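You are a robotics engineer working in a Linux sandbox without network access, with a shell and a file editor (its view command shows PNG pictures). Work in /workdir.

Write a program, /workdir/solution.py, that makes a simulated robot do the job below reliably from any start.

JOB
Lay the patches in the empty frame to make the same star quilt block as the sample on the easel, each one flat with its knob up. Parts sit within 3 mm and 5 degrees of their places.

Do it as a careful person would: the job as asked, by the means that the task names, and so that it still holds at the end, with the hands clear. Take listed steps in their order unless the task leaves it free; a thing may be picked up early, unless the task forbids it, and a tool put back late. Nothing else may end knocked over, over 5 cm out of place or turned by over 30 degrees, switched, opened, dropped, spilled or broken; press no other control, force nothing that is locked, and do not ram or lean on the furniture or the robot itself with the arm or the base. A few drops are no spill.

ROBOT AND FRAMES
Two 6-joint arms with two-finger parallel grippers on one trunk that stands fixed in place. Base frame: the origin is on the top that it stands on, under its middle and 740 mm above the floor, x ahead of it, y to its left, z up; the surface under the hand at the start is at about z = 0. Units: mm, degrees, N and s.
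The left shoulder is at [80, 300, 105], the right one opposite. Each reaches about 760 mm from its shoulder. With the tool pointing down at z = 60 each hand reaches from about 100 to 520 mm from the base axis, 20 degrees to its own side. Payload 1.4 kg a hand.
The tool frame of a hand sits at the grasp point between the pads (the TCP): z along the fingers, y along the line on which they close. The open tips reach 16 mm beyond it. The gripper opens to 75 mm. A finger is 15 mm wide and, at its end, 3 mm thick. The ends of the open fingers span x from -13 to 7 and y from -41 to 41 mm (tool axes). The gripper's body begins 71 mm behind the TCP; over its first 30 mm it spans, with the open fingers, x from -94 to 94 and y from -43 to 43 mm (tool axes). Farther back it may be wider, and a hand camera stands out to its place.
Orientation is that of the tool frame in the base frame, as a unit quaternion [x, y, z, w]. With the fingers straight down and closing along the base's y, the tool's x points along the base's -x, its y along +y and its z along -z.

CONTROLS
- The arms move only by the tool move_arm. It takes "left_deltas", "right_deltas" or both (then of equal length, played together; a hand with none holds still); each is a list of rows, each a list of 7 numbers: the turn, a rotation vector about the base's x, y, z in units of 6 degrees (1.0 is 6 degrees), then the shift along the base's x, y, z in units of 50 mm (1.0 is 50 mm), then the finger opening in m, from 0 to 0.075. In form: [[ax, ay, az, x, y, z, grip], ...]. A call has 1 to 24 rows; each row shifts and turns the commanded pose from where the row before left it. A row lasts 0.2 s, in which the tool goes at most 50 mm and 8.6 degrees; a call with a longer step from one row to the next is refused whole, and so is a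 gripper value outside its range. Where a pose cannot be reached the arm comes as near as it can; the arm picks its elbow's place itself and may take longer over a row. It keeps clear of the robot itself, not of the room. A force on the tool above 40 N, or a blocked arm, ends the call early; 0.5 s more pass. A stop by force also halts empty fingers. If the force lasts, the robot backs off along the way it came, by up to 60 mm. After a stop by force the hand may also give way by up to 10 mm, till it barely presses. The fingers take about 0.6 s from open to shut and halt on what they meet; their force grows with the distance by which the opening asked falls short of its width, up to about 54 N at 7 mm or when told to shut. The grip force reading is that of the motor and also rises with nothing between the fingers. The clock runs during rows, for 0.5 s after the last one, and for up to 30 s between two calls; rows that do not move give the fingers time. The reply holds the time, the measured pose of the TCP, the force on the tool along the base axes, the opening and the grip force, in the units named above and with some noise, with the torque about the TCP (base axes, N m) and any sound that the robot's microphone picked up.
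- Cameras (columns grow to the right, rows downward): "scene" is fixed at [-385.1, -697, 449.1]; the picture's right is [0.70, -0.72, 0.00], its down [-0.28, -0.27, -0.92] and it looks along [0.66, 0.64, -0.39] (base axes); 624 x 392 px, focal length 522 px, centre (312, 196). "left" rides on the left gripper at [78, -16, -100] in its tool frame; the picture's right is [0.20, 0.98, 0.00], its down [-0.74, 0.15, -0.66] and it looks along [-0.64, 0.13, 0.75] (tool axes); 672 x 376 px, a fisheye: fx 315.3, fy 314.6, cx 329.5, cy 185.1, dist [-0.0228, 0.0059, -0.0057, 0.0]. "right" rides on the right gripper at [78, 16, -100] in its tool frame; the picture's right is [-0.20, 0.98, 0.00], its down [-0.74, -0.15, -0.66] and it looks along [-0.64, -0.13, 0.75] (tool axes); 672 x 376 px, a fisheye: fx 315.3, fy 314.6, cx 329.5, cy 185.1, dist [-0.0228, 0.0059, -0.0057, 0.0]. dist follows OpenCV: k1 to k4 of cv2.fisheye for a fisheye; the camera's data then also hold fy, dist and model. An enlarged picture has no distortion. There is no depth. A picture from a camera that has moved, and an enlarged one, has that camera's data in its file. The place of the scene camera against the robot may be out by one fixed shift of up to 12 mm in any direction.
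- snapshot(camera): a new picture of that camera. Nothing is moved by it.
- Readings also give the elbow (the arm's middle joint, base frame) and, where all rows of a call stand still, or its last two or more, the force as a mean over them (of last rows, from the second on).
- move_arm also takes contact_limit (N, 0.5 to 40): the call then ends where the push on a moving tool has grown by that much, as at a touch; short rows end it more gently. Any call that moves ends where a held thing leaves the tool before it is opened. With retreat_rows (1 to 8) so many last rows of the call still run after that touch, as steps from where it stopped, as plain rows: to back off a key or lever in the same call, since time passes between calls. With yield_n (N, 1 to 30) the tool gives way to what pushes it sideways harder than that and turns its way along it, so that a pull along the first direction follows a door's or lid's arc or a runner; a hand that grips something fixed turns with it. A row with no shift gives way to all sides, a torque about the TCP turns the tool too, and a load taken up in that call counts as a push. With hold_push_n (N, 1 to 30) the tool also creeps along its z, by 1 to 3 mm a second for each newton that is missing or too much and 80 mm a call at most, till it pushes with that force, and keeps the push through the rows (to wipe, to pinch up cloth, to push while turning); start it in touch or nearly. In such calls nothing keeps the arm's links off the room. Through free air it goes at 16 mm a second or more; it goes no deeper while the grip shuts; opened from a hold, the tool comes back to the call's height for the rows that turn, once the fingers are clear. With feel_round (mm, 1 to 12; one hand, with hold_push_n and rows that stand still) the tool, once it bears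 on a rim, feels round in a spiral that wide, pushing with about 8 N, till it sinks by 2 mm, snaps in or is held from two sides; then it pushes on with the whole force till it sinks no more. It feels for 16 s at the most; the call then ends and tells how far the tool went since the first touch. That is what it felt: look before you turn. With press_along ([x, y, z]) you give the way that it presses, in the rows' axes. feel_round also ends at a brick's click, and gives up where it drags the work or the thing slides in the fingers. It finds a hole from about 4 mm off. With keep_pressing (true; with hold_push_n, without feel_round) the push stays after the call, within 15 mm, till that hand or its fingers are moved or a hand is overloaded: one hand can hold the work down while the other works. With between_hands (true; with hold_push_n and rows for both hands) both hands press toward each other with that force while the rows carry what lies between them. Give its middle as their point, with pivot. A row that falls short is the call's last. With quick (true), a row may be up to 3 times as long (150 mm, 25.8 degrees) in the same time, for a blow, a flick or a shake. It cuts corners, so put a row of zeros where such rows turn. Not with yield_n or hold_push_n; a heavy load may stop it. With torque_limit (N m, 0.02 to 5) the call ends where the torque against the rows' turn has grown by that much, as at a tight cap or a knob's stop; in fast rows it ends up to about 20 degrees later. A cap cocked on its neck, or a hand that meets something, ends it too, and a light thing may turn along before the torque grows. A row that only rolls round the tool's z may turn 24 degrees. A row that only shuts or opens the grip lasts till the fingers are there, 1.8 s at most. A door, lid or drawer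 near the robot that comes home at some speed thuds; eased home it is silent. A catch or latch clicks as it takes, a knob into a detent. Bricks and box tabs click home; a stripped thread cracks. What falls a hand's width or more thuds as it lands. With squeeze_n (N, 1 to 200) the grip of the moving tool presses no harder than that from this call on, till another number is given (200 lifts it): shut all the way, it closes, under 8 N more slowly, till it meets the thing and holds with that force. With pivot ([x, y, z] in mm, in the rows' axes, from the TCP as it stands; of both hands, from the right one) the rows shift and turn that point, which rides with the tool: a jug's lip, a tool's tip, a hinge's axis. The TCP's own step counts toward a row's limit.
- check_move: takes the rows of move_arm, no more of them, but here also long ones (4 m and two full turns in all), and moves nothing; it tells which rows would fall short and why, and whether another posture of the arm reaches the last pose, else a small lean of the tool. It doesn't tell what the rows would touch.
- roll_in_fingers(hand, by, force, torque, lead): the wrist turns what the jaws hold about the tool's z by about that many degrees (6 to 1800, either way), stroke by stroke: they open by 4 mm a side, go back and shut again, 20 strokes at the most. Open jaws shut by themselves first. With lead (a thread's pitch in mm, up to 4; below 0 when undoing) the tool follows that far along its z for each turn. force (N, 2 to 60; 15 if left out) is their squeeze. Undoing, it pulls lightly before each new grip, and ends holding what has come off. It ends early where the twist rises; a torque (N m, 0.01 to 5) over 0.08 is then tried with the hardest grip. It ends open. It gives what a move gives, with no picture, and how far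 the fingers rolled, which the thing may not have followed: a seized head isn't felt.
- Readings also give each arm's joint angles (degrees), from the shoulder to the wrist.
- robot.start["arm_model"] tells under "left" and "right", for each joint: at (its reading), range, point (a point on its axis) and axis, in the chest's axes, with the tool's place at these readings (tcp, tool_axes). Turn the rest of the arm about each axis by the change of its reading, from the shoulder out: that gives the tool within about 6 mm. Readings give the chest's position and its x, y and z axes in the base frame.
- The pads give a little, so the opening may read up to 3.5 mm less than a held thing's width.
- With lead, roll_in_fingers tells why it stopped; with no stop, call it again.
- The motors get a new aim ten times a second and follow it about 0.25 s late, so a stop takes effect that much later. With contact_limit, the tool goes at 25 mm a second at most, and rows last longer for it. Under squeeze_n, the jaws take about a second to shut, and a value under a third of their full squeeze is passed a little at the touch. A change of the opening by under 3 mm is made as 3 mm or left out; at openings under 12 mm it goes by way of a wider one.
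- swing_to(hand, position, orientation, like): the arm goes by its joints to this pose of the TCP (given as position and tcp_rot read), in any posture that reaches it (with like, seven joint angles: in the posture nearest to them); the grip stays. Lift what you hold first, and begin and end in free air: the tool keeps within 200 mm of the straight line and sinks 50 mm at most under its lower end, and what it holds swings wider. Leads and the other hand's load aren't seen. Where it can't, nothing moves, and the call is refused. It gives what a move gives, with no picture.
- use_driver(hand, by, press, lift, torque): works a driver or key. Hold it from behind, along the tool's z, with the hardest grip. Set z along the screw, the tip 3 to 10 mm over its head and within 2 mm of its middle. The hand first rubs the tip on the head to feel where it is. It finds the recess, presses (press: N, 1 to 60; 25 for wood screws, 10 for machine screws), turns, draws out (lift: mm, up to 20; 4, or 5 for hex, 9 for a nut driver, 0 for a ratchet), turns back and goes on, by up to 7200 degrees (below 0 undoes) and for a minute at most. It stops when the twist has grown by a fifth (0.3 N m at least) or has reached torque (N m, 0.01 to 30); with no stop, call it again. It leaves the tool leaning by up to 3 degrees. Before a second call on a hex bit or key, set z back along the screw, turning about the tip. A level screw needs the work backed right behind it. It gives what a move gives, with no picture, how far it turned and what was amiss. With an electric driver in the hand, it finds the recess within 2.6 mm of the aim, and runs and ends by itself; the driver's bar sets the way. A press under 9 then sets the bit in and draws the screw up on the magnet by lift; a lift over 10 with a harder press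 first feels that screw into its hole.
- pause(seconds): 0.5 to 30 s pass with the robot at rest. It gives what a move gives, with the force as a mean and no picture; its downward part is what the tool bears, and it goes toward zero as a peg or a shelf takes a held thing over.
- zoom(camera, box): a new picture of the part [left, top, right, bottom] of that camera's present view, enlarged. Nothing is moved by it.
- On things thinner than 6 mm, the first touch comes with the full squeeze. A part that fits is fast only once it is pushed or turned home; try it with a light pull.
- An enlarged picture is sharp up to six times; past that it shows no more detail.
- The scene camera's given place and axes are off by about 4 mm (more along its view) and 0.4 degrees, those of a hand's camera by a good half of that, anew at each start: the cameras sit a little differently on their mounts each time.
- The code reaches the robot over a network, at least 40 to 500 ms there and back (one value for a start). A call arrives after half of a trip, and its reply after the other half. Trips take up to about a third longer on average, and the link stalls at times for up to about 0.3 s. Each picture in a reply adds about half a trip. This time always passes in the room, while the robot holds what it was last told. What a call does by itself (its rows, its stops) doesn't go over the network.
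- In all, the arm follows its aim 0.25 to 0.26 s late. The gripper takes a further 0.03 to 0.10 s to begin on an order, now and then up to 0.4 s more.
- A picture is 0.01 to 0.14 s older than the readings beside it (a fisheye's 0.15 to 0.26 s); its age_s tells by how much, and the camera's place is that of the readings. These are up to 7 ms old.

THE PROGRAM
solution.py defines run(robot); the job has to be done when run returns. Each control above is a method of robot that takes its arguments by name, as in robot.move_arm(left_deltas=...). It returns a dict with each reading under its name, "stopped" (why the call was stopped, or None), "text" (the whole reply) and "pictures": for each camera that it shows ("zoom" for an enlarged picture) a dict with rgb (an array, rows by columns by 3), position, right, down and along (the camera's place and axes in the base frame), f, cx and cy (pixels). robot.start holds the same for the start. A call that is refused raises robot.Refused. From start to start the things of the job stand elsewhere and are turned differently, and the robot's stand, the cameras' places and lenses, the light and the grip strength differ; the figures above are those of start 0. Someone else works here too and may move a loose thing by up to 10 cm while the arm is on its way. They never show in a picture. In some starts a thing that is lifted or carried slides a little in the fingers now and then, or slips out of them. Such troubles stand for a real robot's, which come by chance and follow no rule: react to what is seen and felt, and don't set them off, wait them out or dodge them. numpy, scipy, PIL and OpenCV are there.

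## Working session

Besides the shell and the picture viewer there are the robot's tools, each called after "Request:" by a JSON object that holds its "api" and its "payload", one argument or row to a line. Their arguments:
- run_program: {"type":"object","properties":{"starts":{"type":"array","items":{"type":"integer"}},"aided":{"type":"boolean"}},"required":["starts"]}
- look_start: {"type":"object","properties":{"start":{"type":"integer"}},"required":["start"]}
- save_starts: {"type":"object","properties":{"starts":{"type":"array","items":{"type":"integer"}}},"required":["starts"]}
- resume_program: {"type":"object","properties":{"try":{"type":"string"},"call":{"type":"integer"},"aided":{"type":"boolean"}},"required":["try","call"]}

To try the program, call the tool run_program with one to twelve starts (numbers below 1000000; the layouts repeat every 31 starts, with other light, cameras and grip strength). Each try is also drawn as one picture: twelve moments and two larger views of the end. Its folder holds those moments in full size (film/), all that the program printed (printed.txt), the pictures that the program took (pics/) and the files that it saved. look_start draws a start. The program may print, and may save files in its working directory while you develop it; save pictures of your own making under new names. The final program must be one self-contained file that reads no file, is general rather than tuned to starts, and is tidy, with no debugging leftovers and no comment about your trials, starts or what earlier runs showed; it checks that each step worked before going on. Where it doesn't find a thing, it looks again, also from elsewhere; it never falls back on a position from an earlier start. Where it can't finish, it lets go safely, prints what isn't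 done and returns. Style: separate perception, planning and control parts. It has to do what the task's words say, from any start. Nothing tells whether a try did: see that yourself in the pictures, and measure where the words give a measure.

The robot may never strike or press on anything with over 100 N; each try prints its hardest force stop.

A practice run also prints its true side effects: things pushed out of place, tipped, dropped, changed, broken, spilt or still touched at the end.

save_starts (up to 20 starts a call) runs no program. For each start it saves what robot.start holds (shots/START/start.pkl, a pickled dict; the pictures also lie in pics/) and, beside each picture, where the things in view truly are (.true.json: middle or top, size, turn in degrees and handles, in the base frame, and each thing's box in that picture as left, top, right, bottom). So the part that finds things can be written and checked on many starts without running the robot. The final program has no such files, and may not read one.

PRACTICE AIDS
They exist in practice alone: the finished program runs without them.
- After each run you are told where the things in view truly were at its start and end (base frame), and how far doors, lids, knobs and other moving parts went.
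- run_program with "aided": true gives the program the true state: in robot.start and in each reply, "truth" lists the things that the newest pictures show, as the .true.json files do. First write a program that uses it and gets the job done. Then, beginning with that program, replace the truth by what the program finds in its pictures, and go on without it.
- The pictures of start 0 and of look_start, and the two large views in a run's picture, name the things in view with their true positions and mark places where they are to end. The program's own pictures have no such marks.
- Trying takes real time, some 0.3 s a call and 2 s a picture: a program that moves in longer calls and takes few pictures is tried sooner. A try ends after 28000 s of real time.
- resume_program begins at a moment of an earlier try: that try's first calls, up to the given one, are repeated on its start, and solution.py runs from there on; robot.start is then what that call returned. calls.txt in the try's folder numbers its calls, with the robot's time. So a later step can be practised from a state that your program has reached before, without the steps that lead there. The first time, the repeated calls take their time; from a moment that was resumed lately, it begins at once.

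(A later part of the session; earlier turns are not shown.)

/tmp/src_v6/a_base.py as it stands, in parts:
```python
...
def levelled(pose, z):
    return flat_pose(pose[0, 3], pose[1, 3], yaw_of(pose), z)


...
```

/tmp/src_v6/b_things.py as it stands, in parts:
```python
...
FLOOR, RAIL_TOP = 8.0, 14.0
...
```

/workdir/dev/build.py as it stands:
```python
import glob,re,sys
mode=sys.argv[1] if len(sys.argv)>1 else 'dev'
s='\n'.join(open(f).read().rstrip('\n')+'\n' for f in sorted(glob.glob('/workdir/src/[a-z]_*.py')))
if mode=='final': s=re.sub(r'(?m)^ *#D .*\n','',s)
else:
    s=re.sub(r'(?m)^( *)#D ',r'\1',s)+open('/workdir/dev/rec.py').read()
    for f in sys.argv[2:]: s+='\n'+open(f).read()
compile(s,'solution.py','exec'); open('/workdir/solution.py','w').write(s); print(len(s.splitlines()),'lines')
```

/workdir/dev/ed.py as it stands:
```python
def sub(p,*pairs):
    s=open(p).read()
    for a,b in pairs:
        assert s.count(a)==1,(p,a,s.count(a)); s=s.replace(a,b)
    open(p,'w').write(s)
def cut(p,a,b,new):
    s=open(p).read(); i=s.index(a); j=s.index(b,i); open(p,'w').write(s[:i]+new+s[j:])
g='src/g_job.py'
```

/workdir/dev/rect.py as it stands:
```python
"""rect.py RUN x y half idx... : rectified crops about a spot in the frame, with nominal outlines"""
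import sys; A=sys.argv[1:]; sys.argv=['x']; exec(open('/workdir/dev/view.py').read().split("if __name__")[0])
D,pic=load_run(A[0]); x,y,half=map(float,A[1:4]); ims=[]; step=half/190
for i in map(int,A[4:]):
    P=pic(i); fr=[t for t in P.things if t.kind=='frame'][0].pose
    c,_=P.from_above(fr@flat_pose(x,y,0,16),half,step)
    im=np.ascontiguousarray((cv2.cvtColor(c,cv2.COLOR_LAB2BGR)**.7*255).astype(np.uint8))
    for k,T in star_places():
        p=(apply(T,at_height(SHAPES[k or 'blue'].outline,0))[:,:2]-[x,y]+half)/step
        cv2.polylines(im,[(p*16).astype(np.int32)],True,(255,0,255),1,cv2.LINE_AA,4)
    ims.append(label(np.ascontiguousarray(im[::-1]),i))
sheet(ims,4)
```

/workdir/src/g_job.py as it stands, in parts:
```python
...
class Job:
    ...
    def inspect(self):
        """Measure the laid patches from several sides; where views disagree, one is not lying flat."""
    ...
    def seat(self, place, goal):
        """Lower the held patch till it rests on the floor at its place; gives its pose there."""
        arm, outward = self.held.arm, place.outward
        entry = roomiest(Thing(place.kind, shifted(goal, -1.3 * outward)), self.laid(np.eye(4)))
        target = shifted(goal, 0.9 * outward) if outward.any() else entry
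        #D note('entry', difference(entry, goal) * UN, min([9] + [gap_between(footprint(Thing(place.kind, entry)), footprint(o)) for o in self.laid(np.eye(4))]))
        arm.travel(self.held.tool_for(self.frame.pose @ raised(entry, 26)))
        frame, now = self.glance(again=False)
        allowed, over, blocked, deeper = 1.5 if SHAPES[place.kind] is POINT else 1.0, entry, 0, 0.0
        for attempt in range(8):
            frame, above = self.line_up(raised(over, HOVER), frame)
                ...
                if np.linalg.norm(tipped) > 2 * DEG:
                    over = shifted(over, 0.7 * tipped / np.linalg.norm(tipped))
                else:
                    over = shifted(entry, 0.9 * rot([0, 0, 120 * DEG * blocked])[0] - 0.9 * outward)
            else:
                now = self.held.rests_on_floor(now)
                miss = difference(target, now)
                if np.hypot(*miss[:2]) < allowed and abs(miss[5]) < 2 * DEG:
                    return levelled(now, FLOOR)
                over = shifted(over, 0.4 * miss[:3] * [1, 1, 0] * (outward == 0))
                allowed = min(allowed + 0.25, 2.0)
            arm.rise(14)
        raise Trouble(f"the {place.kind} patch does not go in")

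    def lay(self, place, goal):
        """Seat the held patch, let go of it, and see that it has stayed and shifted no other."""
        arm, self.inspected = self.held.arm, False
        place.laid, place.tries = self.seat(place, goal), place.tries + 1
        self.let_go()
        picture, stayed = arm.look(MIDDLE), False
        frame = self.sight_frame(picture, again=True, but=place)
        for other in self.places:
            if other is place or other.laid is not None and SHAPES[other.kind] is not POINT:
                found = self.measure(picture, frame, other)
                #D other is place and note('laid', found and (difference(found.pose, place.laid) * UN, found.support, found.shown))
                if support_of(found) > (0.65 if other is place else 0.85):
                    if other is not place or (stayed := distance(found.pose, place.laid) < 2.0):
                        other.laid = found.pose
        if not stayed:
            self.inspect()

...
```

View /workdir/dev/t.jpg

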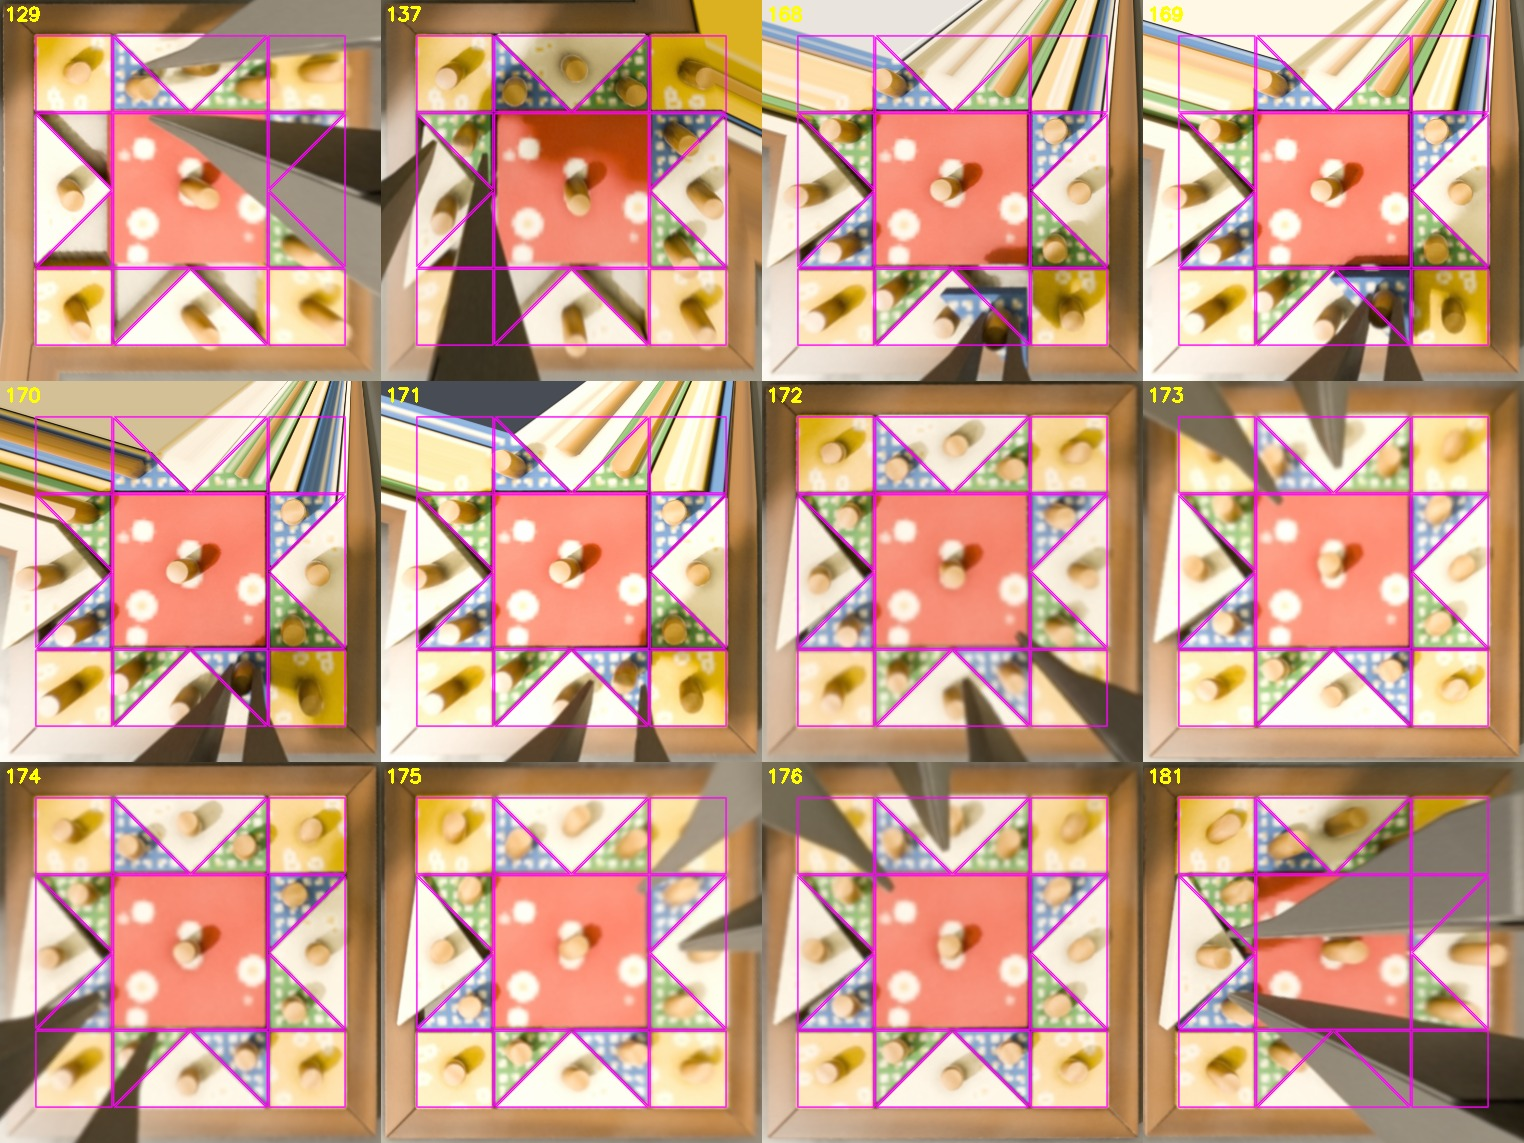

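```bash
cd /workdir; export OMP_NUM_THREADS=1 OPENBLAS_NUM_THREADS=1; python3 dev/rect.py 029_start149 -55 15 65 132 133 134 135; sed -n '/p132/,/p137/p' runs/029_start149/notes.txt | cut -c1-130
```

```text
[412 p132 865s] print 0.95 [-0.  -0.  -0.2]
[412 p132 865s] frame ([-1.2  0.6 -0.3 -0.   0.2 -0.1] 0.93 0.28)
[413 p132 868s] send right 5 [ 0.5  0.4 -0.  -0.   0.2 -0.7] 11.70 None ()
[413 p132 868s] settle [ 1.  -1.3  2.9 -0.1 -0.4 -0. ]
[414 p132 870s] send right 6 [ 0.2  1.2  0.6  0.2  0.4 -0.7] 11.70 None ()
[414 p132 870s] settle [ 0.5 -1.  -0.  -0.2 -0.2  0.1]
[415 p132 871s] send right 5 [ 1.   0.5  0.3  0.1  0.2 -0.9] 11.70 None ()
[415 p132 871s] settle [-0.7  0.5  0.3  0.   0.1  0.1]
[416 p132 873s] send right 5 [ 0.8 -0.4  0.8 -0.   0.3 -0.5] 11.70 None ()
[416 p132 873s] settle [ 0.1  0.9 -0.4  0.1 -0.1 -0.3]
[417 p133 873s] print 0.94 [ 0.  -0.1 -0.2]
[417 p133 873s] frame ([-1.   0.2 -0.1  0.   0.1 -0.2] 0.92 0.25)
[417 p133 873s] hover [ 0.1  0.6 -0.3  0.1 -0.2 -0.4]
[418 p133 876s] send right 6 [ 3.3  1.6  6.2  0.6 -0.2 -0.3] 11.70 None ()
[419 p134 876s] print 0.93 [-0.   0.  -0.2]
[419 p134 876s] frame ([-1.1  1.  -0.5 -0.1  0.2 -0.1] 0.82 0.25)
[419 p134 876s] down [ 2.6  1.4  3.7  0.6 -0.5 -0.1]
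[420 p134 878s] send right 4 [ 0.8  1.4 -0.9  0.6  0.7 -0.5] 11.70 None ()
[421 p134 880s] send right 5 [-0.3  0.9  1.2  0.1  0.4 -0.6] 11.70 None ()
[421 p134 880s] settle [ 1.1 -1.1 -0.5 -0.1 -0.1  0.1]
[422 p134 882s] send right 5 [-0.1  0.3  1.   0.2  0.2 -0.8] 11.70 None ()
[422 p134 882s] settle [ 0.1  0.4  0.1 -0.1  0.2  0.2]
[423 p135 882s] print 0.95 [-0.  -0.  -0.2]
[423 p135 882s] frame ([-1.   0.1 -0.1 -0.   0.2 -0.2] 0.81 0.25)
[423 p135 882s] hover [ 0.3 -0.1  0.3 -0.   0.1  0. ]
[424 p135 884s] send right 6 [ 0.7  1.3  4.7  0.7  0.2 -0.7] 11.70 None ()
[425 p136 884s] print 0.93 [ 0.  -0.  -0.2]
[425 p136 884s] frame ([-1.   0.2 -0.7 -0.1  0.2 -0.2] 0.83 0.23)
[425 p136 884s] down [ 0.2  0.8  0.1  0.6 -0.2 -0.4]
[426 p136 887s] send right 3 [ 0.4  2.4  4.8  0.8  0.2 -0.7] 22.80 None ()
[427 p136 889s] send right 6 [-0.5  0.1 -1.1  0.3  0.3 -0.7] 22.80 None ()
[428 p137 889s] frame ([-0.8 -0.  -0.3 -0.1  0.1 -0.2] 0.82 0.29)
```

View /workdir/dev/t.jpg

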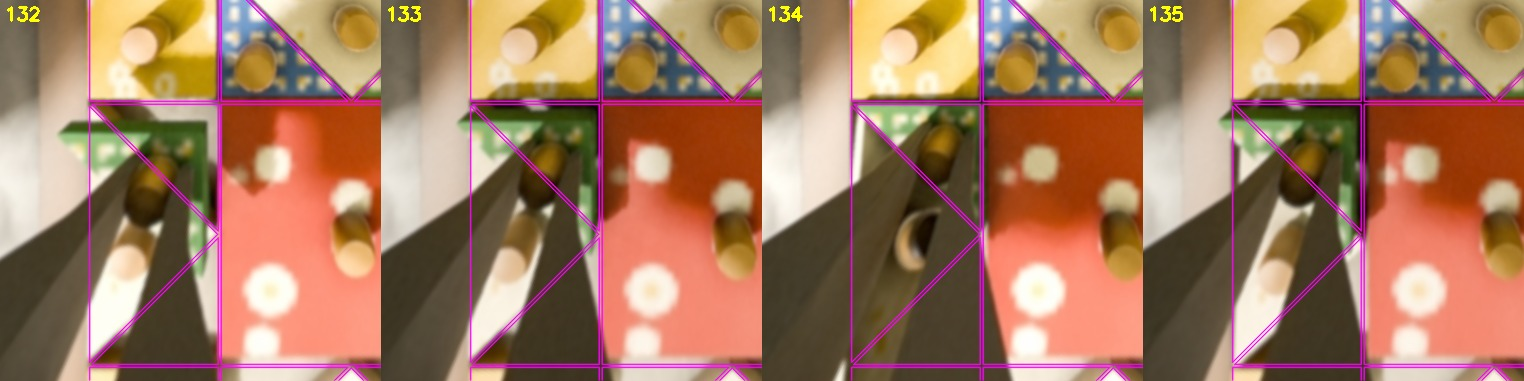

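```bash
cd /workdir; python3 - <<'EOF'
exec(open('dev/ed.py').read())
sub(g,('''        """Lower the held patch till it rests on the floor at its place; gives its pose there."""
''','''        """Lower the held patch to the floor at its place; gives its pose, and how often it was blocked."""
'''),
('''                    return levelled(now, FLOOR)
''','''                    return levelled(now, FLOOR), blocked
'''),
('''        place.laid, place.tries = self.seat(place, goal), place.tries + 1
''','''        place.laid, blocked = self.seat(place, goal)
        place.tries += 1
'''),
('''        if not stayed:
            self.inspect()''','''        if blocked or not stayed:
            self.inspect()'''))
EOF
python3 dev/build.py
```

```text
2038 lines
```

Request:
{"api": "run_program", "payload": {
  "starts": [158,159,160,161,162,163,164,165,166,167,168,169]
}}

```text
start 158: the program ran to its end; ended at 1046 s after 493 calls; force stops 0; side effects: none; picture: runs/030_start158/film.png
truly, at the start (base frame, mm): centre patch middle [541.0, 170.0, 11.0], turned -76.0 degrees; blue point patch middle [134.0, 76.0, 11.0], turned -58.0 degrees; blue point patch middle [179.0, -315.0, 11.0], turned 16.0 degrees; blue point patch middle [412.0, 192.0, 11.0], turned 177.0 degrees; green point patch middle [178.0, -459.0, 11.0], turned 62.0 degrees; green point patch middle [113.0, 177.0, 11.0], turned 51.0 degrees; green point patch middle [512.0, 23.0, 11.0], turned 91.0 degrees; green point patch middle [139.0, 9.0, 11.0], turned 86.0 degrees; large triangle patch middle [482.0, 295.0, 11.0], turned -132.0 degrees; large triangle patch middle [382.0, -280.0, 11.0], turned -69.0 degrees; large triangle patch middle [516.0, -255.0, 11.0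], turned 113.0 degrees; large triangle patch middle [495.0, -117.0, 11.0], turned -2.0 degrees; corner patch middle [290.0, -235.0, 11.0], turned 0.0 degrees; corner patch middle [266.0, 131.0, 11.0], turned 112.0 degrees; corner patch middle [229.0, 399.0, 11.0], turned -68.0 degrees; corner patch middle [414.0, -442.0, 11.0], turned -136.0 degrees
truly, at the end (base frame, mm): centre patch middle [310.0, -50.0, 19.0], turned 90.0 degrees; blue point patch middle [287.0, 17.0, 19.0], turned 1.0 degrees; blue point patch middle [333.0, -117.0, 19.0], turned 180.0 degrees; blue point patch middle [377.0, -27.0, 19.0], turned -90.0 degrees; blue point patch middle [243.0, -72.0, 19.0], turned 90.0 degrees; green point patch middle [377.0, -73.0, 19.0], turned -90.0 degrees; green point patch middle [243.0, -26.0, 19.0], turned 90.0 degrees; green point patch middle [285.0, -118.0, 19.0], turned -179.0 degrees; green point patch middle [333.0, 17.0, 19.0], turned 0.0 degrees; large triangle patch middle [309.0, 18.0, 19.0], turned 0.0 degrees; large triangle patch middle [378.0, -50.0, 19.0], turned -90.0 degrees; large triangle patch middle [241.0, -49.0, 19.0], turned 90.0 degrees; large triangle patch middle [309.0, -118.0, 19.0], turned -180.0 degrees; corner patch middle [242.0, -118.0, 19.0], turned 90.0 degrees; corner patch middle [378.0, 18.0, 19.0], turned 90.0 degrees; corner patch middle [242.0, 18.0, 19.0], turned 0.0 degrees
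laid 17 worst 2.0

start 159: the program ran to its end; ended at 1002 s after 529 calls; force stops 0; side effects: none; picture: runs/030_start159/film.png
truly, at the start (base frame, mm): centre patch middle [410.0, 131.0, 11.0], turned -80.0 degrees; blue point patch middle [508.0, 91.0, 11.0], turned 38.0 degrees; blue point patch middle [350.0, -469.0, 11.0], turned 149.0 degrees; blue point patch middle [184.0, 210.0, 11.0], turned -118.0 degrees; blue point patch middle [302.0, -251.0, 11.0], turned 110.0 degrees; green point patch middle [117.0, -454.0, 11.0], turned 122.0 degrees; green point patch middle [296.0, 62.0, 11.0], turned -142.0 degrees; green point patch middle [253.0, 175.0, 11.0], turned -83.0 degrees; green point patch middle [538.0, -454.0, 11.0], turned 114.0 degrees; large triangle patch middle [426.0, 239.0, 11.0], turned -22.0 degrees; large triangle patch middle [167.0, -344.0, 11.0], turned 172.0 degrees; large triangle patch middle [428.0, -352.0, 11.0], turned 154.0 degrees; large triangle patch middle [505.0, -124.0, 11.0], turned -29.0 degrees; corner patch middle [61.0, -150.0, 11.0], turned -79.0 degrees; corner patch middle [504.0, 12.0, 11.0], turned 132.0 degrees; corner patch middle [385.0, 367.0, 11.0], turned -70.0 degrees
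truly, at the end (base frame, mm): centre patch middle [310.0, -101.0, 19.0], turned 90.0 degrees; blue point patch middle [334.0, -168.0, 19.0], turned 180.0 degrees; blue point patch middle [244.0, -123.0, 19.0], turned 90.0 degrees; blue point patch middle [287.0, -34.0, 19.0], turned 0.0 degrees; blue point patch middle [377.0, -77.0, 19.0], turned -90.0 degrees; green point patch middle [378.0, -124.0, 19.0], turned -90.0 degrees; green point patch middle [242.0, -79.0, 19.0], turned 90.0 degrees; green point patch middle [333.0, -34.0, 19.0], turned 0.0 degrees; green point patch middle [286.0, -168.0, 19.0], turned 180.0 degrees; large triangle patch middle [310.0, -31.0, 19.0], turned 0.0 degrees; large triangle patch middle [309.0, -169.0, 19.0], turned 180.0 degrees; large triangle patch middle [378.0, -101.0, 19.0], turned -90.0 degrees; large triangle patch middle [241.0, -102.0, 19.0], turned 90.0 degrees; corner patch middle [242.0, -168.0, 19.0], turned 90.0 degrees; corner patch middle [378.0, -168.0, 19.0], turned 90.0 degrees; corner patch middle [378.0, -32.0, 19.0], turned -90.0 degrees
laid 17 worst 2.0

start 160: the program ran to its end; ended at 914 s after 480 calls; force stops 0; side effects: none; picture: runs/030_start160/film.png
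truly, at the start (base frame, mm): centre patch middle [533.0, -50.0, 11.0], turned -101.0 degrees; blue point patch middle [103.0, 11.0, 11.0], turned -39.0 degrees; blue point patch middle [499.0, -508.0, 11.0], turned 180.0 degrees; blue point patch middle [103.0, 174.0, 11.0], turned 66.0 degrees; blue point patch middle [476.0, -183.0, 11.0], turned 67.0 degrees; green point patch middle [264.0, -380.0, 11.0], turned -47.0 degrees; green point patch middle [398.0, 115.0, 11.0], turned -136.0 degrees; green point patch middle [122.0, -189.0, 11.0], turned -2.0 degrees; green point patch middle [387.0, -389.0, 11.0], turned 81.0 degrees; large triangle patch middle [534.0, 82.0, 11.0], turned 97.0 degrees; large triangle patch middle [487.0, -340.0, 11.0], turned 81.0 degrees; large triangle patch middle [435.0, -614.0, 11.0], turned -161.0 degrees; large triangle patch middle [365.0, -6.0, 11.0], turned 10.0 degrees; corner patch middle [138.0, -388.0, 11.0], turned -74.0 degrees; corner patch middle [271.0, 144.0, 11.0], turned -114.0 degrees; corner patch middle [400.0, 207.0, 11.0], turned 24.0 degrees
truly, at the end (base frame, mm): centre patch middle [310.0, -200.0, 19.0], turned 180.0 degrees; blue point patch middle [334.0, -268.0, 19.0], turned 179.0 degrees; blue point patch middle [288.0, -132.0, 19.0], turned 0.0 degrees; blue point patch middle [244.0, -224.0, 19.0], turned 90.0 degrees; blue point patch middle [378.0, -176.0, 19.0], turned -90.0 degrees; green point patch middle [333.0, -132.0, 19.0], turned 0.0 degrees; green point patch middle [243.0, -177.0, 19.0], turned 90.0 degrees; green point patch middle [286.0, -268.0, 19.0], turned 180.0 degrees; green point patch middle [378.0, -223.0, 19.0], turned -90.0 degrees; large triangle patch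 middle [310.0, -268.0, 19.0], turned 180.0 degrees; large triangle patch middle [311.0, -131.0, 19.0], turned 0.0 degrees; large triangle patch middle [241.0, -200.0, 19.0], turned 90.0 degrees; large triangle patch middle [378.0, -200.0, 19.0], turned -90.0 degrees; corner patch middle [242.0, -268.0, 19.0], turned 90.0 degrees; corner patch middle [242.0, -132.0, 19.0], turned -90.0 degrees; corner patch middle [378.0, -268.0, 19.0], turned -90.0 degrees
laid 17 worst 1.9

start 161: the program ran to its end; ended at 915 s after 434 calls; force stops 0; side effects: none; picture: runs/030_start161/film.png
truly, at the start (base frame, mm): centre patch middle [507.0, 15.0, 11.0], turned 124.0 degrees; blue point patch middle [351.0, -332.0, 11.0], turned -131.0 degrees; blue point patch middle [378.0, 64.0, 11.0], turned -105.0 degrees; blue point patch middle [125.0, -195.0, 11.0], turned -105.0 degrees; green point patch middle [190.0, -476.0, 11.0], turned -91.0 degrees; green point patch middle [356.0, 276.0, 11.0], turned 4.0 degrees; green point patch middle [87.0, 12.0, 11.0], turned 180.0 degrees; large triangle patch middle [362.0, 185.0, 11.0], turned 97.0 degrees; large triangle patch middle [498.0, -403.0, 11.0], turned -7.0 degrees; large triangle patch middle [414.0, -526.0, 11.0], turned -175.0 degrees; large triangle patch middle [492.0, -241.0, 11.0], turned -165.0 degrees; corner patch middle [272.0, -442.0, 11.0], turned -44.0 degrees; corner patch middle [243.0, 112.0, 11.0], turned -167.0 degrees; corner patch middle [200.0, 189.0, 11.0], turned -129.0 degrees; corner patch middle [270.0, -334.0, 11.0], turned 117.0 degrees; thread spool middle [460.0, 380.0, 25.0], turned -90.0 degrees
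truly, at the end (base frame, mm): centre patch middle [309.0, -151.0, 19.0], turned 90.0 degrees; blue point patch middle [242.0, -175.0, 19.0], turned 90.0 degrees; blue point patch middle [377.0, -127.0, 19.0], turned -91.0 degrees; blue point patch middle [287.0, -84.0, 19.0], turned 0.0 degrees; blue point patch middle [334.0, -217.0, 19.0], turned -180.0 degrees; green point patch middle [378.0, -173.0, 19.0], turned -90.0 degrees; green point patch middle [243.0, -128.0, 19.0], turned 90.0 degrees; green point patch middle [288.0, -218.0, 19.0], turned 180.0 degrees; green point patch middle [333.0, -83.0, 19.0], turned 0.0 degrees; large triangle patch middle [309.0, -81.0, 19.0], turned 0.0 degrees; large triangle patch middle [241.0, -150.0, 19.0], turned 90.0 degrees; large triangle patch middle [311.0, -219.0, 19.0], turned 180.0 degrees; large triangle patch middle [378.0, -150.0, 19.0], turned -90.0 degrees; corner patch middle [242.0, -218.0, 19.0], turned 90.0 degrees; corner patch middle [243.0, -82.0, 19.0], turned -90.0 degrees; corner patch middle [378.0, -218.0, 19.0], turned -180.0 degrees
laid 17 worst 1.7

start 162: the program ran to its end; ended at 1105 s after 519 calls; force stops 0; side effects: none; picture: runs/030_start162/film.png
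truly, at the start (base frame, mm): centre patch middle [457.0, 357.0, 11.0], turned -79.0 degrees; blue point patch middle [229.0, 138.0, 11.0], turned -88.0 degrees; blue point patch middle [91.0, -52.0, 11.0], turned 139.0 degrees; blue point patch middle [333.0, 293.0, 11.0], turned 117.0 degrees; blue point patch middle [142.0, -369.0, 11.0], turned -17.0 degrees; green point patch middle [186.0, -296.0, 11.0], turned 137.0 degrees; green point patch middle [157.0, 238.0, 11.0], turned -158.0 degrees; green point patch middle [461.0, 138.0, 11.0], turned 89.0 degrees; green point patch middle [457.0, -472.0, 11.0], turned -58.0 degrees; large triangle patch middle [331.0, 394.0, 11.0], turned 145.0 degrees; large triangle patch middle [424.0, -242.0, 11.0], turned 81.0 degrees; large triangle patch middle [432.0, -364.0, 11.0], turned -176.0 degrees; large triangle patch middle [498.0, -121.0, 11.0], turned -35.0 degrees; corner patch middle [323.0, -400.0, 11.0], turned -43.0 degrees; corner patch middle [151.0, 28.0, 11.0], turned 6.0 degrees; corner patch middle [504.0, 25.0, 11.0], turned -87.0 degrees
truly, at the end (base frame, mm): centre patch middle [310.0, -51.0, 19.0], turned -90.0 degrees; blue point patch middle [286.0, 15.0, 19.0], turned 0.0 degrees; blue point patch middle [244.0, -73.0, 19.0], turned 90.0 degrees; blue point patch middle [377.0, -25.0, 19.0], turned -90.0 degrees; blue point patch middle [334.0, -117.0, 19.0], turned 180.0 degrees; green point patch middle [243.0, -27.0, 19.0], turned 90.0 degrees; green point patch middle [287.0, -118.0, 19.0], turned 180.0 degrees; green point patch middle [332.0, 16.0, 19.0], turned 1.0 degrees; green point patch middle [377.0, -74.0, 19.0], turned -90.0 degrees; large triangle patch middle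 [308.0, 18.0, 19.0], turned 0.0 degrees; large triangle patch middle [378.0, -49.0, 19.0], turned -90.0 degrees; large triangle patch middle [241.0, -50.0, 19.0], turned 90.0 degrees; large triangle patch middle [310.0, -118.0, 19.0], turned -180.0 degrees; corner patch middle [242.0, 18.0, 19.0], turned 0.0 degrees; corner patch middle [378.0, 18.0, 19.0], turned 0.0 degrees; corner patch middle [378.0, -118.0, 19.0], turned 90.0 degrees
laid 17 worst 1.8

start 163: the program ran to its end; ended at 1410 s after 657 calls; force stops 0; side effects: none; picture: runs/030_start163/film.png
truly, at the start (base frame, mm): centre patch middle [406.0, 140.0, 11.0], turned -151.0 degrees; blue point patch middle [-18.0, -212.0, 11.0], turned -141.0 degrees; blue point patch middle [552.0, 184.0, 11.0], turned -118.0 degrees; blue point patch middle [34.0, -112.0, 11.0], turned 23.0 degrees; green point patch middle [457.0, -255.0, 11.0], turned 84.0 degrees; green point patch middle [271.0, 127.0, 11.0], turned -107.0 degrees; green point patch middle [105.0, -72.0, 11.0], turned -157.0 degrees; green point patch middle [368.0, -267.0, 11.0], turned 140.0 degrees; large triangle patch middle [379.0, 319.0, 11.0], turned -100.0 degrees; large triangle patch middle [358.0, -475.0, 11.0], turned -37.0 degrees; large triangle patch middle [399.0, -371.0, 11.0], turned -96.0 degrees; large triangle patch middle [441.0, -164.0, 11.0], turned 8.0 degrees; corner patch middle [491.0, -333.0, 11.0], turned -56.0 degrees; corner patch middle [201.0, 277.0, 11.0], turned 5.0 degrees; corner patch middle [282.0, 285.0, 11.0], turned 112.0 degrees; corner patch middle [213.0, -273.0, 11.0], turned -174.0 degrees
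truly, at the end (base frame, mm): centre patch middle [262.0, -50.0, 19.0], turned 179.0 degrees; blue point patch middle [194.0, -74.0, 19.0], turned 90.0 degrees; blue point patch middle [284.0, -117.0, 19.0], turned 180.0 degrees; blue point patch middle [328.0, -27.0, 19.0], turned -90.0 degrees; blue point patch middle [238.0, 17.0, 19.0], turned 0.0 degrees; green point patch middle [194.0, -27.0, 19.0], turned 90.0 degrees; green point patch middle [328.0, -74.0, 19.0], turned -90.0 degrees; green point patch middle [238.0, -117.0, 19.0], turned 180.0 degrees; green point patch middle [283.0, 18.0, 19.0], turned 0.0 degrees; large triangle patch middle [328.0, -50.0, 19.0], turned -90.0 degrees; large triangle patch middle [261.0, -118.0, 19.0], turned -180.0 degrees; large triangle patch middle [260.0, 18.0, 19.0], turned 0.0 degrees; large triangle patch middle [192.0, -49.0, 19.0], turned 90.0 degrees; corner patch middle [192.0, -118.0, 19.0], turned 90.0 degrees; corner patch middle [192.0, 18.0, 19.0], turned 90.0 degrees; corner patch middle [328.0, 18.0, 19.0], turned 90.0 degrees
laid 17 worst 1.3

start 164: the program ran to its end; ended at 1222 s after 514 calls; force stops 0; side effects: none; picture: runs/030_start164/film.png
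truly, at the start (base frame, mm): centre patch middle [334.0, 216.0, 11.0], turned -6.0 degrees; blue point patch middle [136.0, 66.0, 11.0], turned -177.0 degrees; blue point patch middle [98.0, -76.0, 11.0], turned -43.0 degrees; blue point patch middle [238.0, 178.0, 11.0], turned 133.0 degrees; blue point patch middle [220.0, -367.0, 11.0], turned 109.0 degrees; green point patch middle [358.0, -429.0, 11.0], turned -4.0 degrees; green point patch middle [147.0, 233.0, 11.0], turned -103.0 degrees; green point patch middle [466.0, 266.0, 11.0], turned -103.0 degrees; green point patch middle [470.0, -189.0, 11.0], turned -43.0 degrees; large triangle patch middle [449.0, 449.0, 11.0], turned 95.0 degrees; large triangle patch middle [504.0, -350.0, 11.0], turned 28.0 degrees; large triangle patch middle [403.0, -328.0, 11.0], turned -79.0 degrees; large triangle patch middle [469.0, 56.0, 11.0], turned 91.0 degrees; corner patch middle [321.0, -347.0, 11.0], turned -39.0 degrees; corner patch middle [259.0, 418.0, 11.0], turned 129.0 degrees; corner patch middle [226.0, -259.0, 11.0], turned -89.0 degrees
truly, at the end (base frame, mm): centre patch middle [310.0, -1.0, 19.0], turned -90.0 degrees; blue point patch middle [286.0, 67.0, 19.0], turned 0.0 degrees; blue point patch middle [333.0, -67.0, 19.0], turned 180.0 degrees; blue point patch middle [378.0, 22.0, 19.0], turned -90.0 degrees; blue point patch middle [243.0, -23.0, 19.0], turned 90.0 degrees; green point patch middle [243.0, 23.0, 19.0], turned 90.0 degrees; green point patch middle [334.0, 66.0, 19.0], turned 0.0 degrees; green point patch middle [377.0, -24.0, 19.0], turned -90.0 degrees; green point patch middle [286.0, -67.0, 19.0], turned -180.0 degrees; large triangle patch middle [379.0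, 0.0, 19.0], turned -90.0 degrees; large triangle patch middle [309.0, -69.0, 19.0], turned 180.0 degrees; large triangle patch middle [242.0, -1.0, 19.0], turned 90.0 degrees; large triangle patch middle [309.0, 69.0, 19.0], turned 0.0 degrees; corner patch middle [242.0, 68.0, 19.0], turned 0.0 degrees; corner patch middle [377.0, -68.0, 19.0], turned 0.0 degrees; corner patch middle [378.0, 68.0, 19.0], turned 90.0 degrees
laid 17 worst 1.6

start 165: the program ran to its end; ended at 850 s after 484 calls; force stops 0; side effects: none; picture: runs/030_start165/film.png
truly, at the start (base frame, mm): centre patch middle [495.0, -89.0, 11.0], turned 120.0 degrees; blue point patch middle [267.0, -23.0, 11.0], turned -52.0 degrees; blue point patch middle [383.0, -622.0, 11.0], turned -26.0 degrees; blue point patch middle [152.0, 29.0, 11.0], turned 110.0 degrees; blue point patch middle [63.0, -445.0, 11.0], turned 74.0 degrees; green point patch middle [214.0, -473.0, 11.0], turned -72.0 degrees; green point patch middle [442.0, 30.0, 11.0], turned 141.0 degrees; green point patch middle [340.0, -30.0, 11.0], turned 164.0 degrees; green point patch middle [423.0, -191.0, 11.0], turned 99.0 degrees; large triangle patch middle [457.0, 177.0, 11.0], turned 163.0 degrees; large triangle patch middle [423.0, -406.0, 11.0], turned -103.0 degrees; large triangle patch middle [174.0, -586.0, 11.0], turned 5.0 degrees; large triangle patch middle [440.0, -282.0, 11.0], turned 92.0 degrees; corner patch middle [422.0, -526.0, 11.0], turned 112.0 degrees; corner patch middle [90.0, -52.0, 11.0], turned 31.0 degrees; corner patch middle [54.0, 145.0, 11.0], turned -67.0 degrees
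truly, at the end (base frame, mm): centre patch middle [260.0, -250.0, 19.0], turned 90.0 degrees; blue point patch middle [237.0, -182.0, 19.0], turned 0.0 degrees; blue point patch middle [194.0, -274.0, 19.0], turned 91.0 degrees; blue point patch middle [327.0, -227.0, 19.0], turned -90.0 degrees; blue point patch middle [283.0, -318.0, 19.0], turned 179.0 degrees; green point patch middle [194.0, -227.0, 19.0], turned 90.0 degrees; green point patch middle [237.0, -317.0, 19.0], turned -180.0 degrees; green point patch middle [283.0, -183.0, 19.0], turned 0.0 degrees; green point patch middle [327.0, -273.0, 19.0], turned -90.0 degrees; large triangle patch middle [259.0, -318.0, 19.0], turned -180.0 degrees; large triangle patch middle [329.0, -251.0, 19.0], turned -90.0 degrees; large triangle patch middle [260.0, -181.0, 19.0], turned 0.0 degrees; large triangle patch middle [191.0, -251.0, 19.0], turned 90.0 degrees; corner patch middle [192.0, -182.0, 19.0], turned -180.0 degrees; corner patch middle [192.0, -318.0, 19.0], turned -90.0 degrees; corner patch middle [328.0, -318.0, 19.0], turned -180.0 degrees
laid 17 worst 1.5

start 166: the program ran to its end; ended at 989 s after 498 calls; force stops 0; side effects: none; picture: runs/030_start166/film.png
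truly, at the start (base frame, mm): centre patch middle [537.0, -101.0, 11.0], turned -101.0 degrees; blue point patch middle [155.0, -349.0, 11.0], turned -74.0 degrees; blue point patch middle [510.0, -204.0, 11.0], turned -136.0 degrees; blue point patch middle [165.0, 46.0, 11.0], turned -24.0 degrees; blue point patch middle [326.0, -490.0, 11.0], turned 89.0 degrees; green point patch middle [424.0, -504.0, 11.0], turned -162.0 degrees; green point patch middle [319.0, -124.0, 11.0], turned 133.0 degrees; green point patch middle [438.0, 149.0, 11.0], turned -123.0 degrees; green point patch middle [90.0, -594.0, 11.0], turned 107.0 degrees; large triangle patch middle [536.0, 21.0, 11.0], turned 94.0 degrees; large triangle patch middle [296.0, -578.0, 11.0], turned -148.0 degrees; large triangle patch middle [175.0, -679.0, 11.0], turned 179.0 degrees; large triangle patch middle [510.0, -475.0, 11.0], turned 102.0 degrees; corner patch middle [494.0, -696.0, 11.0], turned -165.0 degrees; corner patch middle [342.0, 42.0, 11.0], turned -103.0 degrees; corner patch middle [130.0, 137.0, 11.0], turned 120.0 degrees
truly, at the end (base frame, mm): centre patch middle [310.0, -301.0, 19.0], turned 180.0 degrees; blue point patch middle [335.0, -367.0, 19.0], turned -180.0 degrees; blue point patch middle [286.0, -233.0, 19.0], turned 0.0 degrees; blue point patch middle [377.0, -277.0, 19.0], turned -90.0 degrees; blue point patch middle [242.0, -324.0, 19.0], turned 90.0 degrees; green point patch middle [332.0, -234.0, 19.0], turned 1.0 degrees; green point patch middle [376.0, -324.0, 19.0], turned -90.0 degrees; green point patch middle [287.0, -367.0, 19.0], turned -180.0 degrees; green point patch middle [243.0, -277.0, 19.0], turned 89.0 degrees; large triangle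 patch middle [310.0, -368.0, 19.0], turned -180.0 degrees; large triangle patch middle [242.0, -301.0, 19.0], turned 90.0 degrees; large triangle patch middle [309.0, -232.0, 19.0], turned 0.0 degrees; large triangle patch middle [378.0, -301.0, 19.0], turned -91.0 degrees; corner patch middle [378.0, -368.0, 19.0], turned 90.0 degrees; corner patch middle [378.0, -232.0, 19.0], turned 180.0 degrees; corner patch middle [242.0, -232.0, 19.0], turned -180.0 degrees
laid 17 worst 1.6

start 167: the program ran to its end; ended at 874 s after 480 calls; force stops 0; side effects: none; picture: runs/030_start167/film.png
truly, at the start (base frame, mm): centre patch middle [515.0, 163.0, 11.0], turned -132.0 degrees; blue point patch middle [130.0, -29.0, 11.0], turned -9.0 degrees; blue point patch middle [301.0, -438.0, 11.0], turned 65.0 degrees; blue point patch middle [388.0, 180.0, 11.0], turned 120.0 degrees; blue point patch middle [121.0, 112.0, 11.0], turned 66.0 degrees; green point patch middle [166.0, -376.0, 11.0], turned 165.0 degrees; green point patch middle [223.0, 327.0, 11.0], turned -36.0 degrees; green point patch middle [293.0, 210.0, 11.0], turned -86.0 degrees; green point patch middle [91.0, -179.0, 11.0], turned 90.0 degrees; large triangle patch middle [511.0, 422.0, 11.0], turned -83.0 degrees; large triangle patch middle [423.0, -219.0, 11.0], turned -174.0 degrees; large triangle patch middle [450.0, -372.0, 11.0], turned -42.0 degrees; large triangle patch middle [499.0, -99.0, 11.0], turned 140.0 degrees; corner patch middle [263.0, -165.0, 11.0], turned 104.0 degrees; corner patch middle [33.0, 96.0, 11.0], turned 26.0 degrees; corner patch middle [372.0, 405.0, 11.0], turned -76.0 degrees
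truly, at the end (base frame, mm): centre patch middle [311.0, 0.0, 19.0], turned -180.0 degrees; blue point patch middle [333.0, -68.0, 19.0], turned -180.0 degrees; blue point patch middle [244.0, -23.0, 19.0], turned 90.0 degrees; blue point patch middle [378.0, 24.0, 19.0], turned -91.0 degrees; blue point patch middle [285.0, 67.0, 19.0], turned 0.0 degrees; green point patch middle [286.0, -67.0, 19.0], turned -179.0 degrees; green point patch middle [335.0, 67.0, 19.0], turned 0.0 degrees; green point patch middle [378.0, -24.0, 19.0], turned -90.0 degrees; green point patch middle [244.0, 22.0, 19.0], turned 90.0 degrees; large triangle patch middle [310.0, 68.0, 19.0], turned 0.0 degrees; large triangle patch middle [378.0, 1.0, 19.0], turned -90.0 degrees; large triangle patch middle [241.0, -2.0, 19.0], turned 90.0 degrees; large triangle patch middle [310.0, -69.0, 19.0], turned -180.0 degrees; corner patch middle [242.0, 68.0, 19.0], turned 180.0 degrees; corner patch middle [378.0, -68.0, 19.0], turned 90.0 degrees; corner patch middle [378.0, 68.0, 19.0], turned -90.0 degrees
laid 17 worst 1.6

start 168: the program ran to its end; ended at 1140 s after 527 calls; force stops 0; side effects: none; picture: runs/030_start168/film.png
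truly, at the start (base frame, mm): centre patch middle [457.0, 190.0, 11.0], turned -153.0 degrees; blue point patch middle [357.0, 340.0, 11.0], turned 50.0 degrees; blue point patch middle [272.0, -385.0, 11.0], turned 179.0 degrees; blue point patch middle [135.0, -47.0, 11.0], turned 151.0 degrees; blue point patch middle [258.0, -153.0, 11.0], turned -28.0 degrees; green point patch middle [354.0, -355.0, 11.0], turned 164.0 degrees; green point patch middle [223.0, 429.0, 11.0], turned -118.0 degrees; green point patch middle [447.0, 315.0, 11.0], turned -127.0 degrees; green point patch middle [548.0, -287.0, 11.0], turned -86.0 degrees; large triangle patch middle [536.0, 357.0, 11.0], turned -85.0 degrees; large triangle patch middle [420.0, -244.0, 11.0], turned 150.0 degrees; large triangle patch middle [526.0, -374.0, 11.0], turned 11.0 degrees; large triangle patch middle [474.0, -61.0, 11.0], turned 82.0 degrees; corner patch middle [403.0, -156.0, 11.0], turned -83.0 degrees; corner patch middle [254.0, 188.0, 11.0], turned -149.0 degrees; corner patch middle [406.0, 430.0, 11.0], turned 179.0 degrees
truly, at the end (base frame, mm): centre patch middle [309.0, 0.0, 19.0], turned 180.0 degrees; blue point patch middle [375.0, 23.0, 19.0], turned -90.0 degrees; blue point patch middle [334.0, -67.0, 19.0], turned 180.0 degrees; blue point patch middle [287.0, 67.0, 19.0], turned 0.0 degrees; blue point patch middle [242.0, -23.0, 19.0], turned 90.0 degrees; green point patch middle [242.0, 25.0, 19.0], turned 90.0 degrees; green point patch middle [376.0, -24.0, 19.0], turned -91.0 degrees; green point patch middle [333.0, 68.0, 19.0], turned 0.0 degrees; green point patch middle [286.0, -66.0, 19.0], turned -180.0 degrees; large triangle patch middle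 [310.0, 69.0, 19.0], turned 0.0 degrees; large triangle patch middle [378.0, -1.0, 19.0], turned -90.0 degrees; large triangle patch middle [241.0, 1.0, 19.0], turned 90.0 degrees; large triangle patch middle [311.0, -69.0, 19.0], turned 180.0 degrees; corner patch middle [378.0, -68.0, 19.0], turned -180.0 degrees; corner patch middle [378.0, 68.0, 19.0], turned 180.0 degrees; corner patch middle [242.0, 68.0, 19.0], turned -90.0 degrees
laid 17 worst 2.1

start 169: the program ran to its end; ended at 988 s after 474 calls; force stops 0; side effects: none; picture: runs/030_start169/film.png
truly, at the start (base frame, mm): centre patch middle [538.0, -59.0, 11.0], turned -170.0 degrees; blue point patch middle [320.0, -511.0, 11.0], turned 160.0 degrees; blue point patch middle [145.0, -227.0, 11.0], turned 64.0 degrees; blue point patch middle [164.0, -356.0, 11.0], turned -58.0 degrees; green point patch middle [207.0, -633.0, 11.0], turned 154.0 degrees; green point patch middle [239.0, 87.0, 11.0], turned -56.0 degrees; green point patch middle [215.0, 198.0, 11.0], turned -46.0 degrees; green point patch middle [381.0, -392.0, 11.0], turned 167.0 degrees; large triangle patch middle [319.0, 244.0, 11.0], turned 92.0 degrees; large triangle patch middle [221.0, -492.0, 11.0], turned -27.0 degrees; large triangle patch middle [493.0, -529.0, 11.0], turned 175.0 degrees; large triangle patch middle [468.0, -324.0, 11.0], turned -73.0 degrees; corner patch middle [288.0, -352.0, 11.0], turned -79.0 degrees; corner patch middle [291.0, -3.0, 11.0], turned 138.0 degrees; corner patch middle [388.0, 55.0, 11.0], turned -165.0 degrees; corner patch middle [553.0, -458.0, 11.0], turned 16.0 degrees
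truly, at the end (base frame, mm): centre patch middle [310.0, -200.0, 19.0], turned -180.0 degrees; blue point patch middle [377.0, -177.0, 19.0], turned -90.0 degrees; blue point patch middle [287.0, -132.0, 19.0], turned 0.0 degrees; blue point patch middle [243.0, -223.0, 19.0], turned 90.0 degrees; blue point patch middle [333.0, -266.0, 19.0], turned 179.0 degrees; green point patch middle [243.0, -176.0, 19.0], turned 91.0 degrees; green point patch middle [378.0, -224.0, 19.0], turned -90.0 degrees; green point patch middle [287.0, -267.0, 19.0], turned 180.0 degrees; green point patch middle [333.0, -132.0, 19.0], turned 0.0 degrees; large triangle patch middle [310.0, -268.0, 19.0], turned -180.0 degrees; large triangle patch middle [309.0, -131.0, 19.0], turned 0.0 degrees; large triangle patch middle [242.0, -200.0, 19.0], turned 90.0 degrees; large triangle patch middle [378.0, -200.0, 19.0], turned -90.0 degrees; corner patch middle [242.0, -132.0, 19.0], turned 0.0 degrees; corner patch middle [378.0, -132.0, 19.0], turned 90.0 degrees; corner patch middle [242.0, -268.0, 19.0], turned 0.0 degrees
laid 17 worst 1.6
```

```bash
cd /workdir; export OMP_NUM_THREADS=1 OPENBLAS_NUM_THREADS=1; cp solution.py /tmp/sol_030.py; python3 dev/ev.py 030
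```

```text
== 030_start158
214/p67 larR(500,-259) INSPECT 
448/p135 greL(512,29) INSPECT
== 030_start159
222/p73 larR(506,-107) INSPECT 
265/p87 cenL(402,142) pk[p88 0.04] T:centre is not where it was s 
493/p151 bluR(314,96) INSPECT
== 030_start160
403/p120 greR(376,116) NR 
445/p132 greR(126,-202) INSPECT
== 030_start161
175/p58 larR(487,-398) INSPECT 
400/p130 greR(67,21) INSPECT
== 030_start162
400/p126 greR(174,-286) NRx4 
478/p144 bluR(185,-352) INSPECT
== 030_start163
274/p91 larR(397,-363) INSPECT 
323/p106 larR(432,-152) INSPECT 
506/p157 greR(83,-66) OFF large [ 0.2 -3.3  0.   0.  
525/p164 larR* CLEAR(178,-50) s 
540/p166 larR(187,-225) INSPECT 
597/p183 bluL(1,88) NR 
621/p189 bluR(-26,-201) INSPECT
== 030_start164
110/p39 corL(30,157) blocked INSPECT 
433/p134 bluR(78,-77) NR 
473/p144 greL(186,256) INSPECT
== 030_start165
445/p136 greR(438,48) INSPECT
== 030_start166
426/p133 greR(378,64) NR 
465/p142 bluR(153,-480) INSPECT
== 030_start167
437/p136 greR(148,-363) INSPECT
== 030_start168
125/p45 larR(414,-245) blocked INSPECT 
215/p69 larR(521,-368) INSPECT 
481/p147 greR(536,-294) INSPECT
== 030_start169
442/p136 bluR(138,-243) INSPECT
```

```bash
cd /workdir; export OMP_NUM_THREADS=1 OPENBLAS_NUM_THREADS=1; cat > dev/tips.py <<'EOF'
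import pickle,glob,sys
for d in sorted(glob.glob('/workdir/runs/'+(sys.argv[1] if len(sys.argv)>1 else '0[12]')+'*')):
    try: n=open(d+'/notes.txt').read()
    except: continue
    if 'DROP' not in n: continue
    D=pickle.load(open(d+'/dev.pkl','rb')); seen={}
    for i,p in enumerate(D['pics']):
        for t in p['truth'] or []:
            if 'patch' in t['name'] and t.get('tilt',0)>3 and t['centre'][2]<32: seen.setdefault((t['name'][:6],tuple(t['centre']),t['tilt']),[]).append(i)
    print(d[14:],n.count('DROP'),[(k,v[0],len(v)) for k,v in seen.items() if len(v)>2])
EOF
python3 dev/tips.py | cut -c1-420
```

```text
022_start33 2 [(('large ', (389.0, -96.0, 26.0), 6), 68, 167)]
022_start34 3 [(('green ', (244.0, -20.0, 15.0), 119), 100, 58), (('green ', (228.0, -17.0, 13.0), 105), 162, 52), (('green ', (240.0, -33.0, 12.0), 98), 214, 6), (('green ', (250.0, -21.0, 13.0), 108), 220, 5)]
022_start39 5 [(('blue p', (217.0, 15.0, 31.0), 29), 229, 36), (('blue p', (212.0, 3.0, 24.0), 42), 288, 26), (('blue p', (216.0, 3.0, 24.0), 39), 338, 3)]
022_start73 5 [(('blue p', (490.0, -202.0, 17.0), 119), 118, 316)]
024_start48 4 []
024_start49 3 [(('blue p', (368.0, -172.0, -1.0), 119), 153, 101)]
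024_start50 3 [(('large ', (414.0, -358.0, 25.0), 6), 62, 5), (('green ', (372.0, -179.0, 17.0), 119), 169, 5), (('green ', (401.0, -177.0, 21.0), 90), 174, 5), (('green ', (393.0, -156.0, 21.0), 90), 179, 4), (('green ', (395.0, -154.0, 21.0), 90), 184, 4)]
024_start55 3 [(('blue p', (303.0, 126.0, 17.0), 119), 182, 9), (('blue p', (308.0, 122.0, 21.0), 90), 191, 5), (('blue p', (312.0, 122.0, 21.0), 90), 196, 4), (('blue p', (320.0, 132.0, 17.0), 119), 201, 107)]
```

```bash
cd /workdir; export OMP_NUM_THREADS=1 OPENBLAS_NUM_THREADS=1; ls -d runs/*start100 runs/*start105; python3 dev/ev.py '023_start10[05]'; grep -h "TROUBLE" runs/02[35689]*/notes.txt runs/030*/notes.txt | sed 's/^\[[^]]*\] //' | sort | uniq -c | sort -rn
```

```text
runs/025_start100
runs/025_start105
     23 TROUBLE a pose is out of the right arm's reach
     21 TROUBLE the right arm stopped: out of reach
      9 TROUBLE the large patch is not where it was
      9 TROUBLE the corner patch is not where it was
      5 TROUBLE the blue patch is not where it was
      4 TROUBLE the green patch is not where it was
      3 TROUBLE the fingers do not get down beside the knob
      2 TROUBLE the centre patch is not where it was
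      2 TROUBLE a pose is out of the left arm's reach
      1 TROUBLE the right arm stopped: stopped in row 7 (right hand): the held thing left the tool; the commanded pose is now the measured one
      1 TROUBLE the right arm stopped: stopped in row 3 (right hand): the held thing left the tool; the commanded pose is now the measured one
      1 TROUBLE the left arm stopped: stopped in row 9 (left hand): the held thing left the tool; the commanded pose is now the measured one
      1 TROUBLE the left arm stopped: out of reach
      1 TROUBLE the large patch does not go in
      1 TROUBLE the corner patch does not go in
      1 TROUBLE the blue patch does not go in
```

```bash
cd /workdir; export OMP_NUM_THREADS=1 OPENBLAS_NUM_THREADS=1; for r in 023 025 026 028 029 030; do python3 dev/ev.py $r | awk '/^==/{n=$2} /ih\[[1-9]|ih\[0\.[0-9]mm ([4-9]|[1-9][0-9])|ih-None|slipped|left the|not seen/{print n, $0}' | cut -c1-170; done
```

```text
023_start65 419/p133 greL(512,31) blockedx6 ih[0.3mm 5° 0.87] T:left arm stopped: out of reach 
023_start72 250/p79 cenR(494,-82) ih[2.3mm 2° 0.98] 
023_start88 424/p128 bluR(531,-372) blocked ih[0.7mm 3° 0.65] blockedx3 ih[2.4mm 7° 1.0] blockedx4 T:blue does not go in ih[4.0mm 9° 0.94] 
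026_start124 146/p47 larL(480,310) ih[0.4mm 5° 0.89] 
026_start127 193/p62 larR(500,-259) ih[4.0mm 4° 0.96] blocked INSPECT 
028_start132 321/p103 larR(431,-153) ih[4.0mm 6° 0.95] INSPECT 
```

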